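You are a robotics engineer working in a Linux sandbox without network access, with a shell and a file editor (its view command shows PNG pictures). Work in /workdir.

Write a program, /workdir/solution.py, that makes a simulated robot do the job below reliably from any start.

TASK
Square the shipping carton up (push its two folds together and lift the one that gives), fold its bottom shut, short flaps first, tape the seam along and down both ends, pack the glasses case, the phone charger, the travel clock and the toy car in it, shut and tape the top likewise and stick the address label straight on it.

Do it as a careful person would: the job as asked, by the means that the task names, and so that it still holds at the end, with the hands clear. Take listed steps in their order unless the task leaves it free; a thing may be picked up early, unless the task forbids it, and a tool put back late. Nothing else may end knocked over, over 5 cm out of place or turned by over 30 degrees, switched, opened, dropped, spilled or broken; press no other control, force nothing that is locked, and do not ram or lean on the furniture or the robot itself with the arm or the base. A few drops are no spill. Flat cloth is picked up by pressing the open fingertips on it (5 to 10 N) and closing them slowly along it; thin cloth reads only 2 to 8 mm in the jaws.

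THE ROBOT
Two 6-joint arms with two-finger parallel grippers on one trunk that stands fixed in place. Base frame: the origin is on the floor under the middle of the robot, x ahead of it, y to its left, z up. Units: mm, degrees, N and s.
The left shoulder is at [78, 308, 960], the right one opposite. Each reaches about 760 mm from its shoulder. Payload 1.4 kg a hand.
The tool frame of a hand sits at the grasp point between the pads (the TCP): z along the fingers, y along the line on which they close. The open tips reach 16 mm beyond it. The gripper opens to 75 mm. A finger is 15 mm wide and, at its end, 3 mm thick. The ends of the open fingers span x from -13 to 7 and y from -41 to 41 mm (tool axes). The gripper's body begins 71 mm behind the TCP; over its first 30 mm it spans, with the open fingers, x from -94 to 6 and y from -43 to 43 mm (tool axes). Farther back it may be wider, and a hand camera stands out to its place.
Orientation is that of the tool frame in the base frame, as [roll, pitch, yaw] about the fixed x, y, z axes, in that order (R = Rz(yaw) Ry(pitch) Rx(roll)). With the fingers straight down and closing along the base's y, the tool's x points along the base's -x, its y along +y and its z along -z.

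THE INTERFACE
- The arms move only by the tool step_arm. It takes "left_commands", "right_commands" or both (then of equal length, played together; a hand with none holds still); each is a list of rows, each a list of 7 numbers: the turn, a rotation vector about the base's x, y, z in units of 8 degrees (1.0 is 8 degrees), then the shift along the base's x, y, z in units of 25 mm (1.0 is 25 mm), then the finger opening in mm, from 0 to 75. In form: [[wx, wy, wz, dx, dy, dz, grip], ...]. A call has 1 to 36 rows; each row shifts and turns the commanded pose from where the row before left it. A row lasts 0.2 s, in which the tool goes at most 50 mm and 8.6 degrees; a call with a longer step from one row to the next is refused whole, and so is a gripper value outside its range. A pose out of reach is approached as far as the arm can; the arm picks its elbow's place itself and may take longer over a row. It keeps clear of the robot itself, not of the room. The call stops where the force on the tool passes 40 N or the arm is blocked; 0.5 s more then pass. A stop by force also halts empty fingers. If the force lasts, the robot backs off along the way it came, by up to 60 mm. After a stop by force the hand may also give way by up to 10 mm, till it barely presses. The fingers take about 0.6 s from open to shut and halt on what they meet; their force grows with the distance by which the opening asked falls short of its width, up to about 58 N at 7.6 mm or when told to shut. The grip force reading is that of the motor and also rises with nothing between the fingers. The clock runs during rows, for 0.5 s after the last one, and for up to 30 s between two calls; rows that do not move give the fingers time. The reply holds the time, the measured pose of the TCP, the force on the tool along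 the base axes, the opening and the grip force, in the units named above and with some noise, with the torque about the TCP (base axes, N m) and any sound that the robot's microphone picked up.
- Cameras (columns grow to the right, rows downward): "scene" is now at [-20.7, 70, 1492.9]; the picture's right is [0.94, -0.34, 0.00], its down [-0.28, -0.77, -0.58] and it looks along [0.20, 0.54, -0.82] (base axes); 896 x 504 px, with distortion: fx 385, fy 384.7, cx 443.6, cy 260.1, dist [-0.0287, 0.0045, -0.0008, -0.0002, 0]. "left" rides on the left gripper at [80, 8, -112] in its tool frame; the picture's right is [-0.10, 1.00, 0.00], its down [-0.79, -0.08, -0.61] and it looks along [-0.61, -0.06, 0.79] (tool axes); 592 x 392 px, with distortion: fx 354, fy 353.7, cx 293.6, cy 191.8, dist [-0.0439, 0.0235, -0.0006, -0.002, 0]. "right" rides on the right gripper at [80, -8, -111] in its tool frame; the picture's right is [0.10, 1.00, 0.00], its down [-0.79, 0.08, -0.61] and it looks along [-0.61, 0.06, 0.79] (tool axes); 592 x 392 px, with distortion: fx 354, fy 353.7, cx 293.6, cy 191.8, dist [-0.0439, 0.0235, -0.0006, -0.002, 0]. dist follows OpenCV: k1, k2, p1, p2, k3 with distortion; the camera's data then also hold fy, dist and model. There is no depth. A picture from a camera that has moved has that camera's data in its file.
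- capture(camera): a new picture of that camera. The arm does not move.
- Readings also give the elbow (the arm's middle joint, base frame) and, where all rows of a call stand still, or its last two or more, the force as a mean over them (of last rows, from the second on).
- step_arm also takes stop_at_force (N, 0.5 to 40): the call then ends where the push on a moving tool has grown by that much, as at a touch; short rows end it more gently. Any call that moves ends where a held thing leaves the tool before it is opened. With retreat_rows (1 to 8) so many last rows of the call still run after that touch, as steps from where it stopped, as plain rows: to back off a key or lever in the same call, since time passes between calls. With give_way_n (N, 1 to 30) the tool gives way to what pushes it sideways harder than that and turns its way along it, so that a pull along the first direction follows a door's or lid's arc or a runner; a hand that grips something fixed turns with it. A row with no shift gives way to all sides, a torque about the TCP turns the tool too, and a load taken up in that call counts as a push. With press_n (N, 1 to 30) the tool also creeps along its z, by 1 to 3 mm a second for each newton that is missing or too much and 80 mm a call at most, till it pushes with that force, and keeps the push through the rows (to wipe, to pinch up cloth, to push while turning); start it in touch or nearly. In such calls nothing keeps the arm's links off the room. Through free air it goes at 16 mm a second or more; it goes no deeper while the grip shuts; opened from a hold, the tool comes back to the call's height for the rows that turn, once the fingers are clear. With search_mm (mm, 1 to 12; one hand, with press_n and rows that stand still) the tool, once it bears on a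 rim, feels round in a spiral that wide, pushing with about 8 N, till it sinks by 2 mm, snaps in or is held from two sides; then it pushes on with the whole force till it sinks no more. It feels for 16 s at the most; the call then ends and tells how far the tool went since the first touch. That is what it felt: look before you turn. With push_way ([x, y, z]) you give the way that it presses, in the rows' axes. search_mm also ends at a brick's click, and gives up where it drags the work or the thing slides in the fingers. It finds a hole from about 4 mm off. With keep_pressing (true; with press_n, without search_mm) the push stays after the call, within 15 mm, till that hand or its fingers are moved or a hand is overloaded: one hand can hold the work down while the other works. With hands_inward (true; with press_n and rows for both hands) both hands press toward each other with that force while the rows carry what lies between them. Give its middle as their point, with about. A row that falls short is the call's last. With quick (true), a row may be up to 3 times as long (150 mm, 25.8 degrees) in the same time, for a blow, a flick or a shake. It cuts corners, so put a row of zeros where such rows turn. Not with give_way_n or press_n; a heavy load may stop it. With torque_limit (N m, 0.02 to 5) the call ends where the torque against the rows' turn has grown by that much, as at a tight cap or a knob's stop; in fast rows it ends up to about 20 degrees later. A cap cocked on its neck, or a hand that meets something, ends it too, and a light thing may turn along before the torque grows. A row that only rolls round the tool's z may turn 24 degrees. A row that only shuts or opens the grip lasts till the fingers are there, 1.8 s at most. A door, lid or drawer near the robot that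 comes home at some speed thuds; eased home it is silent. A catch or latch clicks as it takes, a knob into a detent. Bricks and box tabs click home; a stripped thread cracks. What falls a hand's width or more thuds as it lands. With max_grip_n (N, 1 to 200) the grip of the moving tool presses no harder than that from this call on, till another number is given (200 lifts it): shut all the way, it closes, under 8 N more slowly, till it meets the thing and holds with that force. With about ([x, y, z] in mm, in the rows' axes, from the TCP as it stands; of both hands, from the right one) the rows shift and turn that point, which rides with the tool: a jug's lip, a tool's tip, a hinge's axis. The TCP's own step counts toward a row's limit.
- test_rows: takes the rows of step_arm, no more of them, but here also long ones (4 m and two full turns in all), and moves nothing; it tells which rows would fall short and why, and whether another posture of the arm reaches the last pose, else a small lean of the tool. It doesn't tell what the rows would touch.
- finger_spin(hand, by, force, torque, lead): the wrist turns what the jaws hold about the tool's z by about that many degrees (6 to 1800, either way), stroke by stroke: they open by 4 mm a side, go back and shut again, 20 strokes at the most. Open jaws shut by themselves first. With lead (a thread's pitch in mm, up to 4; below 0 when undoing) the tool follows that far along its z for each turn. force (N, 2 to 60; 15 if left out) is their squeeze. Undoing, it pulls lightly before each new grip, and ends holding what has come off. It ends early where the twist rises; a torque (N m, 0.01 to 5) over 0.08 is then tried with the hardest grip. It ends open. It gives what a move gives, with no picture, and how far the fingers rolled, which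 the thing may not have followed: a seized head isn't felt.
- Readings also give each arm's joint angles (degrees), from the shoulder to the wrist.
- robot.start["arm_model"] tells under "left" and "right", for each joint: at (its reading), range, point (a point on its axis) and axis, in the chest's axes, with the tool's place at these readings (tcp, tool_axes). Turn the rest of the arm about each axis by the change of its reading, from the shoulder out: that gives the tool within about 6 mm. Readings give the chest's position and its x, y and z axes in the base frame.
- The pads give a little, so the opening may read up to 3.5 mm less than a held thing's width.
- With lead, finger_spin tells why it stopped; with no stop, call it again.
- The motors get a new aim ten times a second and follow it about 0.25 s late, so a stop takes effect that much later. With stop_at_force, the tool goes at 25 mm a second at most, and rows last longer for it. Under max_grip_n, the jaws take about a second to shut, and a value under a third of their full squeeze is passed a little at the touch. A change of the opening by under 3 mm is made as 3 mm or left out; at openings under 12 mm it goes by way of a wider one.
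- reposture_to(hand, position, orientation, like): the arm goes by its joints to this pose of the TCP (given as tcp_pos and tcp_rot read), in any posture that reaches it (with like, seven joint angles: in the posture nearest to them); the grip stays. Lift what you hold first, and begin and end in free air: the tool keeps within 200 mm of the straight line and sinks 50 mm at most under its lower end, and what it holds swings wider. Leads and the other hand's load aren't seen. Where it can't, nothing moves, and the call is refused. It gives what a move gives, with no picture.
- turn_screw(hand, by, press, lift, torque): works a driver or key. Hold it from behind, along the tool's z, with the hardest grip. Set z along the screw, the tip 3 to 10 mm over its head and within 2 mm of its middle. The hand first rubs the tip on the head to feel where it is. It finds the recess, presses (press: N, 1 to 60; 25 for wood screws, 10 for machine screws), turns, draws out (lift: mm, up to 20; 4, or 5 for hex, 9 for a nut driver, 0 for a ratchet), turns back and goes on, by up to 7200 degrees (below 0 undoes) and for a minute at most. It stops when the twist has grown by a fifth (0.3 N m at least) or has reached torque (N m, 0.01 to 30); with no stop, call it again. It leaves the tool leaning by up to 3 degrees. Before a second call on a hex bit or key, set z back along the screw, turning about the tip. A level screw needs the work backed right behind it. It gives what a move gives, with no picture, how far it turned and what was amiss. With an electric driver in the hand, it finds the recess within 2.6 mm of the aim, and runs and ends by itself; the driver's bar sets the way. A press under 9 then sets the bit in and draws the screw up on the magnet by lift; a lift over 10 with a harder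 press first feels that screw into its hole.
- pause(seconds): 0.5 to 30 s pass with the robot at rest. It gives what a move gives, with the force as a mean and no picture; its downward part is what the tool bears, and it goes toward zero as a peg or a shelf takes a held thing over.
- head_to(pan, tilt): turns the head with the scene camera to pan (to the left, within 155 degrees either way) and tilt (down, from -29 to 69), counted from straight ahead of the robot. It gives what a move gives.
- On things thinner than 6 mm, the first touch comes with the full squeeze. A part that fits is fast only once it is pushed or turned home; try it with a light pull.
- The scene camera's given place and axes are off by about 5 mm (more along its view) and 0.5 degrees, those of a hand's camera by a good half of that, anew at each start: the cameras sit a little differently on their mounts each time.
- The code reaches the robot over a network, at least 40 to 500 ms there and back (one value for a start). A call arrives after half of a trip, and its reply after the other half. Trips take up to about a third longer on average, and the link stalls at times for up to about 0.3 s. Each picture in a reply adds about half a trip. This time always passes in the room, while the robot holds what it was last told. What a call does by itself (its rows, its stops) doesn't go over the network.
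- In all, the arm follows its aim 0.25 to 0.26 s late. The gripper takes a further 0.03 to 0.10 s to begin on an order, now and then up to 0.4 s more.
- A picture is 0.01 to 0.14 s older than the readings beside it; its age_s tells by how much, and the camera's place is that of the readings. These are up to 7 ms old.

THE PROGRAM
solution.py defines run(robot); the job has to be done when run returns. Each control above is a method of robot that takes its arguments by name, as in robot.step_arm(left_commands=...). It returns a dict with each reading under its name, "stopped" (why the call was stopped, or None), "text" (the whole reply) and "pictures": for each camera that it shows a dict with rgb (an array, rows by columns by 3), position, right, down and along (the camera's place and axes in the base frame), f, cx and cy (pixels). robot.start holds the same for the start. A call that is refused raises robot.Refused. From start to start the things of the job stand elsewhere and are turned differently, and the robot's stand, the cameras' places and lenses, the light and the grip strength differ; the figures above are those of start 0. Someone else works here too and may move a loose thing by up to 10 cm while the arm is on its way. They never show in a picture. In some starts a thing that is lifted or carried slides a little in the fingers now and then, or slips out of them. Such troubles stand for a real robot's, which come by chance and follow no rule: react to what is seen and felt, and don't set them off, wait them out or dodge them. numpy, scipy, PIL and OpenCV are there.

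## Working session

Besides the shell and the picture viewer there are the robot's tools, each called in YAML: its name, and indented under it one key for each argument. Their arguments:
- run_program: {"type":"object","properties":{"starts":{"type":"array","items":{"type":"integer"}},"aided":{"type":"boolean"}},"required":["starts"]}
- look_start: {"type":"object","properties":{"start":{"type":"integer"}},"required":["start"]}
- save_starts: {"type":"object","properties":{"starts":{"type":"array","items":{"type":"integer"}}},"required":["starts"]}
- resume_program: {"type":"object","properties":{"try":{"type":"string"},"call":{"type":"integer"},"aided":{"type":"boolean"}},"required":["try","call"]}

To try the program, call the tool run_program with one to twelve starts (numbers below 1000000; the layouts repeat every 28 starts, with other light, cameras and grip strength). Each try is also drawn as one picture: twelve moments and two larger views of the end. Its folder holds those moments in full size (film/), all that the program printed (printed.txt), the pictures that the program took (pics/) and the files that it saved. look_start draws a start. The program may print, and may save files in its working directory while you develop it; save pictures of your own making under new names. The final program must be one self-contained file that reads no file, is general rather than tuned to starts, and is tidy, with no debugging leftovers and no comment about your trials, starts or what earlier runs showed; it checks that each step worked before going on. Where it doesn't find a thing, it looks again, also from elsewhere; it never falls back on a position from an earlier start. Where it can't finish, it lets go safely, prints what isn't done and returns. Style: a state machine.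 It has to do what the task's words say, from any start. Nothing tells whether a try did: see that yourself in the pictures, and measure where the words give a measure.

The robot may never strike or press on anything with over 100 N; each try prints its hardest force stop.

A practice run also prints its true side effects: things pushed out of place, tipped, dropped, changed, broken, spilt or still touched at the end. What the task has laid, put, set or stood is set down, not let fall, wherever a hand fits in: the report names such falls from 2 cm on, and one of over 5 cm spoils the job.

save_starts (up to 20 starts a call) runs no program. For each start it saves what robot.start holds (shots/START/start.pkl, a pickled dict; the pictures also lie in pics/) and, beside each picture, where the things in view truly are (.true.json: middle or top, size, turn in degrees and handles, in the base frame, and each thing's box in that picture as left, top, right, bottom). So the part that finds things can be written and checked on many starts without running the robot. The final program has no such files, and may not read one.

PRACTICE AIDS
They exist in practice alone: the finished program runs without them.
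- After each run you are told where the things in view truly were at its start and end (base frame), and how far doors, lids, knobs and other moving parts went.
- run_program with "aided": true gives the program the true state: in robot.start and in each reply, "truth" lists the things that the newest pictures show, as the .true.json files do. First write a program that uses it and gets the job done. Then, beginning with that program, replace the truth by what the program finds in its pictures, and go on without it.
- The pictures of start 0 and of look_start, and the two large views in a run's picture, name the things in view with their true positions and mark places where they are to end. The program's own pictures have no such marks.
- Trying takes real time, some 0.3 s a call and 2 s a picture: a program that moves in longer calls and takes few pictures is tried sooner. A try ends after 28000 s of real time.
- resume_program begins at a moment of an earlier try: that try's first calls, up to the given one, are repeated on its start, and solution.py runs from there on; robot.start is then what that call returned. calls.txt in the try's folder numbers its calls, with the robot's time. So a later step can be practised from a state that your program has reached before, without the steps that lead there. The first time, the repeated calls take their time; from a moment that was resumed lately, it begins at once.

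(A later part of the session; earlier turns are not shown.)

```bash
cd /workdir && cat /tmp/m1.txt | tail -40; ps aux | grep -c mock; ps aux | grep mock | head; wc -l src/*.py
```

```text
3
agent    16697  0.0  0.0   7696  3300 ?        S    09:55   0:00 timeout 560 python3 dev/mock.py 7
agent    16729  0.0  0.0   4320  2696 ?        S    09:59   0:00 grep mock
   183 src/a_maths.py
   450 src/b_arms.py
    83 src/c_plan.py
   273 src/d_sight.py
   317 src/e_things.py
   397 src/f_moves.py
   568 src/g_job.py
     3 src/z_run.py
  2274 total
```

```bash
cd /workdir && cat src/g_job.py
```

```text
# ---------------------------------------------------------------- the job

PATIENCE = 5                                     # setbacks in a row, after which the job is given up


class Job:
    """The state machine. Each state looks, acts, checks what came of it and returns the next state."""

    def __init__(self, robot):
        self.robot = robot
        self.body = Body(robot)
        self.eyes = Eyes(robot, self.body)
        self.things = {}                         # what is on the table, by name
        self.intended = None                     # the carton as the step under way is to leave it
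        self.gun_home = None                     # where the tape gun belongs
        self.fallen = set()                      # what has slipped from a hand and lies where it fell
        self.strips = 0                          # of tape; a seam takes two
        self.packed = []
        self.label_hold = None                   # the label as it lay, and the hand's stance on it
        self.gun_back = self.labelled = self.smoothed = False
        self.setbacks = self.in_a_row = 0

    def run(self):
        state = self.next_state()
        while state and self.in_a_row < PATIENCE and self.setbacks < 5 * PATIENCE:
            state = self.go_through(state)
        if state:
            self.give_up()

    def go_through(self, state):
        self.body.left.adrift = self.body.right.adrift = True
        try:
            state()
        except (Setback, self.robot.Refused) as setback:
            print(f'{state.__name__}: {setback}')
            self.in_a_row, self.setbacks = self.in_a_row + 1, self.setbacks + 1
            return self.recover
        if state != self.recover:
            self.in_a_row = 0
        return self.next_state()

    @property
    def least_room(self):
        """What the hands make do with; less when a step has failed before."""
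        return max(0, SCANT - 3 * self.in_a_row)

    def next_state(self):
        """The first step that is not done yet."""
        if not self.things:
            return self.look_round
        carton = self.things['carton']
        due = ((self.calibrate, not self.eyes.calibrated),
               (self.square_up, carton.lying and carton.corner < 45),
               (self.tip_over, carton.lying or (self.strips == 2 and not any(carton.lower))),
               (self.pack, self.strips == 2 and len(self.packed) < len(GOODS)),
               (self.fold_short_flaps, min(carton.upper[::2]) < 50),
               (self.fold_long_flaps, min(carton.upper[1::2]) < 33),
               (self.tape, self.strips < 4),
               (self.tidy_gun, not self.gun_back),
               (self.take_label, not self.label_hold),
               (self.stick_label, not self.labelled),
               (self.smooth_label, not self.smoothed))
        return next((state for state, is_due in due if is_due), None)

    def not_done(self):
        carton = self.things.get('carton')
        steps = (('squaring the carton up', not carton or carton.corner < 45),
                 ('shutting and taping its bottom', self.strips < 2),
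                 *((f'packing the {name}', name not in self.packed) for name in GOODS),
                 ('shutting and taping its top', self.strips < 4),
                 ('putting the tape gun back', self.strips and not self.gun_back),
                 ('sticking the label on', not self.smoothed))
        return [step for step, is_open in steps if is_open]

    def obstacles(self, *spared):
        return sum((thing.bulk for name, thing in self.things.items() if name not in spared), TRUNK)

    def room(self, ways, *spared):
        return least(plan(self.body, self.obstacles('carton', *spared), ways))

    def plan(self, ways, *spared):
        chosen = plan(self.body, self.obstacles('carton', *spared), ways)
        if least(chosen) < self.least_room:
            raise Setback('the hands have no room')
        return chosen

    def gaps_round(self, carton, places):
        """At each place (x, y, yaw), how far the carton keeps from other things and its middle part from the edge."""
        table, obstacles = self.things['table'], self.obstacles('carton') + self.gun_home.bulk
        outline = np.unique((replace(carton, centre=NONE, yaw=0).blocks.balls(45) / 5).round() * 5, axis=0)
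        for place in places:
            balls = carried(outline, on_table(place), rot(Z, place[2]))
            yield min(obstacles.gaps(balls).min(), inside_edge(table, 0.55 * on_table(place) + 0.45 * balls[:, :3]))

    def best_spot(self, carton, steps, *spared):
        """Where the carton leaves the hands most room for the first of some steps, and if possible for the rest."""
        obstacles, rng = self.obstacles('carton', *spared), np.random.default_rng(self.setbacks)

        def merit(spot, gap=AMPLE):
            merits = (least(plan(self.body, obstacles, ways_at(spot), 3), 'merit') for ways_at in steps)
            first = min(next(merits), gap + 6, 20)
            later = [np.clip(one, -12, 16) for one in merits] if first > 0 else [-12] * len(steps[1:])
            return first + 0.3 * sum(later)

        def rated(places, count):
            free = ((gap, place) for gap, place in zip(self.gaps_round(carton, places), places) if gap > SCANT)
            return [(merit(carton.at(place), gap) - norm((place - carton.place) / (60, 60, 25)) - 3, place)
                    for gap, place in itertools.islice(free, count)]

        spots = rated(rng.uniform((340, -200, -140), (600, 280, 10), (3000, 3)), 45) + [(merit(carton), carton.place)]
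        for spread in (40, 25, 15, 8):
            spots = sorted(spots, key=lambda spot: -spot[0])[:spread // 8]
            centres = rng.choice([place for _, place in spots], 200)
            spots += rated(rng.normal(centres, (spread, spread, spread / 3)), 14)
        return carton.at(max(spots, key=lambda spot: spot[0])[1])

    def approach(self, **aims):
        for hand, aim in aims.items():
            self.body.arms[hand].grip = aim.grip
        self.body.travel(self.obstacles(), **aims)
        self.body.settle(*aims, tolerance=2)

    def make_sure_of(self, name, camera='scene'):
        if has_moved(self.eyes.view(camera), self.things[name]):
            raise Setback(f'the {name} has been moved')

    def put_back(self, hand):
        """Set what a hand holds down where it belongs."""
        arm = self.body.arms[hand]
        above, grasp = arm.load.way_back
        self.approach(**{hand: above.by(grip=0)})
        self.body.go(step=6, **{hand: grasp.by(grip=0)})
        self.things[arm.load.thing.name] = arm.load.thing
        self.fallen.discard(arm.load.thing.name)
        arm.let_go()
        self.body.go(step=10, **{hand: [grasp.by(grip=0)] * 3 + [grasp, above]})

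    def begin(self, ways):
        """Plan a step and bring the hands to its beginning; tell the rest of their paths."""
        paths = {hand: choice.aims for hand, choice in self.plan(ways).items()}
        self.approach(**{hand: path[0] for hand, path in paths.items()})
        return {hand: path[1:] for hand, path in paths.items()}

    def perform(self, ways, intended, lead=None):
        """Do something to the carton, and see what has become of it."""
        paths = self.begin(ways)
        self.make_sure_of('carton')
        self.intended = intended
        (lead or partial(self.body.go, step=8, turn=4))(**paths)
        return self.find_carton()

    def find_carton(self):
        """Look at the carton: where it is meant to be and where it was, ever more widely, at last from a hand."""
        guesses = [guess for guess in (self.intended, self.things['carton']) if guess]
        obstacles = self.obstacles('carton') + guesses[0].blocks
        for camera in ('scene', 'left'):
            lookouts = self.viewpoints(camera, guesses[0].frame[0], (400, 500), 45)[:1] if camera in HANDS else ()
            self.body.travel(obstacles, **self.parked() | {camera: self.body.left.posture(q) for q in lookouts})
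            view, fits = self.eyes.view(camera), []
            for radius, turn, enough in ((36, 12, 0.7), (110, 42, 0.55), (200, 90, 0.5)):
                fits += [match_carton(view, guess, radius, turn) for guess in guesses]
                carton, share = max(fits, key=lambda fit: evidence(view, cardboard(view), fit[0].blocks))
                if share > enough:
                    self.things['carton'], self.intended = carton, None
                    return carton
        raise Setback('the carton is not to be seen')

    def parked(self, *hands):
        return {hand: self.body.arms[hand].posture(PARKED) for hand in hands or HANDS}

    def look_closely(self, name, hand):
        """Look at a thing from just above it; if it is not there, look round it, and then from farther off."""
        enough = 0.57 if name == 'gun' else 0.45
        for _ in range(4):
            thing = self.things[name]
            self.begin(peering(hand, thing.middle, self.things['carton'], along=thing.yaw if name == 'gun' else None))
            view = self.eyes.view(hand)
            score, self.things[name] = search(view, thing, [thing.centre], 21, thing.yaw + np.arange(-30, 31, 6), 3)
            if score > enough - 0.03 * self.in_a_row and not has_moved(view, self.things[name]):
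                return view
            score, self.things[name] = search(view, thing, [thing.centre], 110, range(0, 360, 10), 5)
            if score < enough + 0.05:
                self.park()
                self.things[name] = search(self.eyes.view(), thing, [thing.centre], 130, range(0, 360, 8), 4)[1]
        raise Setback(f'the {name} is not to be seen')

    def shift_carton(self, goal):
        """Take the carton to a goal, or by one hold to a place from which that is easier."""
        carton, rng = self.things['carton'], np.random.default_rng(self.setbacks)

        def is_free(begin, end):
            gaps = list(self.gaps_round(carton, np.linspace(begin, end, 9)))
            return min(gaps) >= min(gaps[0] - 2, SCANT)

        def way_left(place):
            return norm((goal.place - place) * (1, 1, 3)) + 300 * (not is_free(place, goal.place))

        shares = rng.uniform(0, 1, (150, 1))
        places = goal.place + shares * (carton.place - goal.place + rng.normal(0, (60, 60, 10), (150, 3)))
        places = [place for place in (goal.place, *places)
                  if abs(place[2] - carton.yaw) <= 100 and is_free(carton.place, place)]
        for means, place in itertools.product((means_of_moving, towing), sorted(places, key=way_left)[::3]):
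            stop = (carton if means is towing else goal).at(place)
            ways = means(carton, stop)
            if ways and self.room(ways) >= self.least_room:
                return self.perform(ways, stop)
        raise Setback('the hands cannot shift the carton')

    def make_room(self, steps, *spared):
        """Shift the carton, if need be, to where the hands have room for the next steps; tell where it is then."""
        def room(spot):
            return self.room(steps[0](spot), *spared)

        carton = self.things['carton']
        if room(carton) < ENOUGH:
            aim = goal = self.best_spot(carton, steps, *spared)
            wanted = np.clip(room(goal) - 3, SCANT, ENOUGH - 1)
            for _ in range(5):
                if room(carton) >= wanted or carton.way_to(goal) < 3:
                    break
                carton = self.shift_carton(aim)
                # The joints' friction swallows small moves, so the next one aims past the goal.
                aim = goal.at(goal.place + np.clip(goal.place - carton.place, (-5, -5, -3), (5, 5, 3)))
        return carton

    def park(self, *hands):
        self.body.travel(self.obstacles(), **self.parked(*hands))

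    def viewpoints(self, hand, target, distances, tilt):
        """Free postures in which a hand's camera looks at a point."""
        arm, rng, postures = self.body.arms[hand], np.random.default_rng(0), []
        for _ in range(500):
            R = rot(heading(rng.uniform(0, 360)), rng.uniform(0, tilt)) @ axes(-Z, heading(rng.uniform(0, 360)))
            R = R @ axes(CLEAR_SIGHT, X).T
            postures.append(arm.joints(Aim(target, R, CAMERA_AT + CLEAR_SIGHT * rng.uniform(*distances))))
        postures = np.array(postures)
        free = self.body.clearance(self.obstacles(), **{hand: postures}).min(axis=1) > 40
        return postures[free & (joint_room(postures) > 8)]

    def look_round(self):
        """Find all things; turn the head to either side for those that do not show clearly."""
        pan, found = self.robot.start['head pan, tilt'][0], {}
        self.park()
        for aside, tilt in ((0, 52), (-25, 45), (25, 45), (0, 64)):
            self.robot.head_to(pan=pan + aside, tilt=tilt)
            for name, match in survey(self.eyes.view()).items():
                if name not in found or found[name][0] < min(match[0], CONVINCING[name]):
                    found[name] = match
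            if all(score >= CONVINCING[name] for name, (score, _) in found.items()):
                break
        self.robot.head_to(pan=pan, tilt=52)
        if found['carton'][0] < CONVINCING['carton']:
            raise Setback('the flat carton is not to be seen')
        self.things = {name: thing for name, (_, thing) in found.items()}

    def find_label(self, carton):
        """The label on the carton's top."""
        view = self.eyes.view()
        score, label = scan(view, whiteness(view), label_on(carton, 0, 0), 80, carton.yaw + np.arange(45, 136, 2), 3)
        return label if score > 0.4 else None

    def calibrate(self):
        carton, shots = self.things['carton'], [('scene', self.eyes.raw('scene'))]
        for hand in HANDS:
            postures, chosen = self.viewpoints(hand, carton.centre, (250, 370), 45), []
            for _ in range(10):
                unlike = [norm((postures - q) * (1, 1, 1, 1, 1.5, 0.6)) for q in chosen or [postures.mean(axis=0)]]
                chosen.append(postures[np.min(unlike, axis=0).argmax()])
            for q in sorted(chosen, key=lambda q: q[5]):
                self.body.travel(self.obstacles(), **{hand: self.body.arms[hand].posture(q)})
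                shots.append((hand, self.eyes.raw(hand)))
            self.park(hand)
        self.make_sure_of('carton')
        self.things['carton'] = self.eyes.calibrate(shots, carton)
        view = self.eyes.view()
        for name in self.things.keys() - {'carton'}:
            thing = self.things[name]
            self.things[name] = search(view, thing, [thing.centre], 30, thing.yaw + vec(-2, 0, 2), 3)[1]
        self.gun_home = self.things['gun']

    def square_up(self):
        ways_at = partial(squaring, table=self.things['table'], obstacles=self.obstacles('carton'))
        carton, body = self.make_room([ways_at, lambda spot: tipping(spot.opened(75))]), self.body
        (aside, lean, twist), stance = (choice.numbers for choice in self.plan(ways_at(carton)).values())
        u, v, _ = carton.R.T

        def hold_down(first_depth, depth, *attitude):
            body.reach(left=pin(carton, first_depth, aside, *attitude).by(left_level), step=8, tolerance=0.9)
            over = pin(carton, depth, aside, *attitude).by(left_level)
            on = over.by(v * 3 - Z * 3)
            body.go(left=[over, on, on.by(push=v - Z * 2), on.by(push=PIN + v * 2)], step=4)

        def swing(corners, force):
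            stages = [(0, 0)] * (corners[0] == 0) + [(corner, force) for corner in corners]
            body.go(step=7, right=[on_fold(carton, *stage, *stance).by(right_level) for stage in stages])
            if corners[0] == 0 and body.right.lack() < -14:
                raise Setback('the finger has slipped off the fold')

        before, beside = pin(carton, -14, aside), on_fold(carton, 0, 0, *stance).by(u * 16)
        self.approach(left=before.by(Z * 25), right=beside.by(Z * 25))
        self.make_sure_of('carton')
        levels = body.feel(-Z, left=before.by(-Z * BOARD), right=beside.by(-Z * 2))
        left_level, right_level = levels['left'] + Z * 3.3, levels['right'] + Z
        body.go(left=before.by(left_level + Z * 10), right=beside.by(right_level + Z * 8), step=8)
        body.reach(right=beside.by(right_level))
        if carton.corner < 5:
            hold_down(-14, 5)
            swing((0, 5, 15, 22), 4)
            swing((12, 5, 0), 1)
            body.go(right=beside.by(right_level))
            body.go(left=body.left.aim.by(Z * 5 - v * 5, push=NONE))
        hold_down(0, lean / 4 + 2, lean, twist)
        self.intended = carton.opened(78)
        swing((0, 5, 15, 35), 4)
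        swing(range(45, 151, 15), 2.5)
        body.go(step=6, right=[on_fold(carton, corner, 0, *stance).by(u * (150 - corner) * 0.4)
                               for corner in range(150, 70, -15)])
        body.go(step=8, left=[body.left.aim.by(Z * 8, push=NONE), pin(carton, -10, aside, lean, twist).by(Z * 30)])
        if self.find_carton().corner < 45:
            raise Setback('the carton has fallen flat again')

    def tip_over(self):
        carton = self.make_room([tipping, lambda spot: (folding_short if spot.lying else tipping)(spot.tipped())])
        if self.perform(tipping(carton), replace(carton, corner=90).tipped()).lying == carton.lying:
            raise Setback('the carton has not turned over')

    def fold_short_flaps(self):
        carton = self.things['carton']
        if abs(carton.corner - 90) > 3:
            carton = self.shift_carton(self.best_spot(replace(carton, corner=90), [folding_short]))
        carton = self.make_room([folding_short, lambda spot: folding_long(with_flaps(spot, short=89)), taping])
        if abs(carton.corner - 90) > 3:
            raise Setback('the carton is out of square')
        carton = self.perform(folding_short(carton), with_flaps(replace(carton, corner=90), short=89), self.body.insist)
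        if min(carton.upper[::2]) < 50:
            raise Setback('a short flap still stands up')

    def fold_long_flaps(self):
        carton = self.make_room([folding_long, taping])
        carton = self.perform(folding_long(carton), with_flaps(carton, short=90, long=46), self.body.insist)
        if min(carton.upper[1::2]) < 33:
            raise Setback('a long flap still stands up')

    def handy_place(self):
        """The place nearest to the gun's own from which the left hand can fetch it."""
        home, carton, obstacles = self.gun_home, self.things['carton'], self.obstacles('gun')
        changes = np.random.default_rng(0).normal(0, (1, 1, 0.5), (300, 3)) * np.linspace(0, 80, 300)[:, None]
        for spot in sorted((home.at(home.place + change) for change in changes), key=home.way_to):
            (gap, edge), (own_gap, own_edge) = ((obstacles.gaps(gun.bulk.balls()).min(),
                                                 inside_edge(self.things['table'], gun.centre[None])) for gun in (spot, home))
            if gap >= min(own_gap, SCANT) and edge >= min(own_edge, 40) and self.room(fetching(spot, carton), 'gun') >= ENOUGH:
                return spot
        raise Setback('the tape gun is out of reach')

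    def slide_gun(self, goal):
        (hand, choice), = self.plan(sliding(self.things['gun'], goal, self.things['carton']), 'gun').items()
        self.approach(**{hand: choice.aims[0]})
        self.make_sure_of('gun')
        self.body.go(step=6, turn=3, **{hand: choice.aims[1:]})
        self.things['gun'] = goal
        self.look_closely('gun', 'left')

    def look_at_gun(self):
        """Where the gun lies. If someone has given it another place, it belongs there from now on."""
        believed = self.things['gun']
        self.look_closely('gun', 'left')
        if 'gun' not in self.fallen and norm(self.things['gun'].centre - believed.centre) > 40:
            self.gun_home = self.things['gun']
        return self.things['gun']

    def take_gun(self):
        """Pick the tape gun up; tell how its handle sits in the jaws."""
        body, carton, gun, rest = self.body, self.things['carton'], self.look_at_gun(), self.handy_place()
        if self.room(fetching(gun, carton), 'gun') < self.least_room:
            self.slide_gun(rest)
        above, grasp = self.plan(fetching(self.things['gun'], carton), 'gun')['left'].aims
        way_back = self.plan(fetching(rest, carton), 'gun')['left'].aims
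        self.approach(left=above)
        self.make_sure_of('gun')
        body.reach(left=grasp, step=12)
        body.set_grip(left=0)
        if not 15 < body.left.width < 30:
            raise Setback('the hand has missed the tape gun')
        seat = handle_end(self.eyes.view('left'))
        if not 2 < seat < 11:
            raise Setback('the tape gun sits badly in the hand')
        del self.things['gun']
        body.left.take_up(replace(GUN, thing=rest, way_back=way_back))
        body.go(left=above.by(grip=0), step=8)
        return seat

    def tape(self):
        carton, body = self.make_room([taping]), self.body
        seat, sway = self.take_gun(), GUN_SWAY + (0, 0, 6, -6)[self.in_a_row % 4]
        self.make_sure_of('carton')
        self.begin(taping(carton, 0, sway))
        droop = handle_end(self.eyes.view('left')) - seat
        if not -3 < droop < 8:
            raise Setback('the tape gun has slid in the fingers')
        gun, holder = (choice.aims for choice in self.plan(taping(carton, droop, sway)).values())
        self.intended = with_flaps(carton, short=90, long=90)
        body.go(right=holder[1:5], step=6)
        body.reach(left=gun[5], step=8)
        body.go(left=gun[6:14], right=holder[6:14], step=6, turn=3)
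        body.go(left=gun[14:], right=holder[14:], step=6, turn=3)
        self.park('right')
        self.put_back('left')
        self.check_tape(carton.upper)
        self.strips += 1
        if self.strips % 2:
            self.things['carton'] = self.things['carton'].end_for_end()

    def check_tape(self, flaps_before):
        """See that the tape runs along the seam, as far as it should by now, and down the near end."""
        carton, view = with_flaps(self.find_carton(), short=90, long=90), self.eyes.view()
        along, across, _ = carton.R.T
        on_top = tape_shows(view, on_seam(carton, np.arange(-100, 101 * (self.strips % 2), 10)[:, None], 0), across)
        self.things['carton'] = carton if on_top.mean() > 0.4 else replace(carton, upper=flaps_before)
        end = on_seam(carton, -LENGTH / 2 - BOARD, np.arange(-45, -9, 5)[:, None])
        if dot(unit(end[0] - view.p), along) < 0.2:
            self.begin(peering('left', end[-1], self.things['carton'], along))
            view = self.eyes.view('left')
        if not on_top.all() or tape_shows(view, end, across).mean() < 0.8:
            raise Setback('the tape has not stuck all the way')

    def tidy_gun(self):
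        if self.look_at_gun().way_to(self.gun_home) > 30:
            self.slide_gun(self.gun_home)
        if self.things['gun'].way_to(self.gun_home) > 35:
            raise Setback('the tape gun is not in its place')
        self.gun_back = True

    def pack(self):
        body = self.body
        waiting = [name for name in GOODS if name not in self.packed]
        name = waiting[0]

        def ways_at(spot, k=0):
            others = sum((self.things[other].bulk for other in waiting[k + 1:]), self.things['tray'].bulk)
            return packing(spot, self.things[waiting[k]], others, self.packed + waiting[:k])

        def check_hold():
            if abs(body.right.width - GOODS[name].width) > 9:
                raise Setback(f'the {name} is not in the hand')

        view = self.look_closely(name, 'right')
        if name == 'charger':
            self.things[name] = max((self.things[name].moved(NONE, turn) for turn in (0, 180)), key=partial(prong_lines, view))
        carton = self.make_room([partial(ways_at, k=k) for k in range(len(waiting))], 'tray', *waiting)
        hover, pick, place, within, above = self.plan(ways_at(carton), 'tray', *waiting)['right'].aims
        self.approach(right=hover)
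        self.make_sure_of(name, 'right')
        body.reach(right=[pick.by(pick.R[:, 2] * -30), pick], step=12)
        body.set_grip(GENTLE, right=0)
        check_hold()
        good = self.things.pop(name)
        body.right.take_up(Load(0.7, place.at, pick.holding(good.bulk), good, (hover, pick)))
        body.go(right=[pick.by(Z * 30, grip=0), hover.by(grip=0)], step=10)
        check_hold()
        self.approach(right=above.by(grip=0))
        self.make_sure_of('carton')
        body.go(right=within.by(grip=0), step=10)
        for shift, lack in ((0, 11), (8, 11), (-8, 11), (0, 36 if good.toppled or self.in_a_row else 16)):
            down = place.by(carton.R[:, 0] * shift, grip=0)
            body.reach(right=down.by(Z * 42), step=10, tolerance=3)
            body.go(right=down.by(push=Z * -1.5), step=6, rest=2)
            check_hold()
            if body.right.lack() < lack:
                break
        else:
            raise Setback('the hand does not get down into the carton')
        body.right.let_go()
        self.packed.append(name)
        body.set_grip(right=body.right.width + 11)
        body.go(right=[within.by(grip=None), above.by(grip=None)], step=14)
        self.find_carton()

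    def take_label(self):
        body, label = self.body, self.things['label']
        if dot(self.things['feeder'].centre - label.centre, label.R[:, 1]) < 0:
            self.things['label'] = label = label.moved(NONE, 180)
        self.things['feeder'] = feeder_under(label)
        carton = self.make_room([partial(labelling, label=label)], 'label')
        view = self.look_closely('label', 'right')
        seen = sized_up(view, self.things['label'])
        self.things['label'] = label = replace(seen, yaw=label.yaw + wrap(seen.yaw - label.yaw, 180))
        self.things['feeder'] = feeder_under(label)
        choice = self.plan(labelling(carton, label), 'label')['right']
        before, hold, lifted, *_ = choice.aims
        self.approach(right=before)
        body.reach(right=hold, step=8)
        for back in (4, 8, 12):
            body.set_grip(right=0)
            if body.right.width < 2:
                break
            body.reach(right=[body.right.aim.by(grip=hold.grip), hold.by(label.R[:, 1] * -back)], step=4)
        else:
            raise Setback('the fingers close on the feeder')
        del self.things['label']
        self.label_hold = label, choice.numbers
        body.right.take_up(Load(balls=hold.holding(label.blocks)))
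        body.go(right=lifted, step=4)

    def stick_label(self):
        body, carton = self.body, self.things['carton']
        chosen = self.plan(labelling(carton, *self.label_hold))
        (*_, above, laid, away), (waiting, *_, press) = chosen['right'].aims, chosen['left'].aims
        self.approach(right=above)
        self.make_sure_of('carton')
        body.reach(right=above.by(Z * -25), step=6, tolerance=2)
        body.go(right=laid, step=5)
        body.right.load = Load()
        if not self.find_label(carton):
            self.things['label'], self.label_hold = self.label_hold[0], None
            raise Setback('the label is not in the hand')
        self.approach(left=waiting)
        body.go(left=[press.by(Z * 6, push=NONE), press], step=8)
        self.labelled = True
        body.go(right=[laid.by(grip=away.grip), away], step=4)
        body.go(left=waiting)

    def smooth_label(self):
        label = self.find_label(self.find_carton())
        if not label:
            raise Setback('the label is not on the carton')
        carton = self.perform(smoothing(label), None)
        label = self.find_label(carton)
        if not label or abs(wrap(label.yaw - carton.yaw, 90)) > 8:
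            raise Setback('the label does not lie straight on the carton')
        self.smoothed = True

    def note_fall(self, arm):
        """What has slipped from a hand lies about under it."""
        carton, (_, grasp) = self.things['carton'], arm.load.way_back
        thing = arm.load.thing.moved((arm.here().tcp - grasp.tcp) * (1, 1, 0))
        if thing.name in GOODS and (abs((thing.centre - carton.centre) @ carton.R) < (LENGTH / 2, WIDTH / 2, 1)).all():
            print(f'The {thing.name} has slipped into the carton.')
            self.packed.append(thing.name)
        else:
            self.things[thing.name] = thing
            self.fallen.add(thing.name)
        arm.let_go()

    def recover(self):
        """Get the hands free and clear, and see how things stand."""
        for hand, arm in self.body.arms.items():
            if arm.load.thing:
                self.body.move(rest=3, **{hand: arm.here()})
            if arm.load.thing and arm.width < 8:
                self.note_fall(arm)
            if not len(arm.load.balls):
                self.body.move(**{hand: arm.here().by(grip=min(75, arm.width + 25))})
        self.body.back_off(self.obstacles())
        for hand, arm in self.body.arms.items():
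            if arm.load.thing:
                self.park(OTHER[hand])
                self.put_back(hand)
        if self.things:
            self.find_carton()

    def give_up(self):
        with suppress(Setback, self.robot.Refused):
            self.recover()
        for hand, arm in self.body.arms.items():
            if arm.load.thing:
                self.body.set_down(hand)
        self.body.back_off(self.obstacles())
        print('Not done:', ', '.join(self.not_done()))
```

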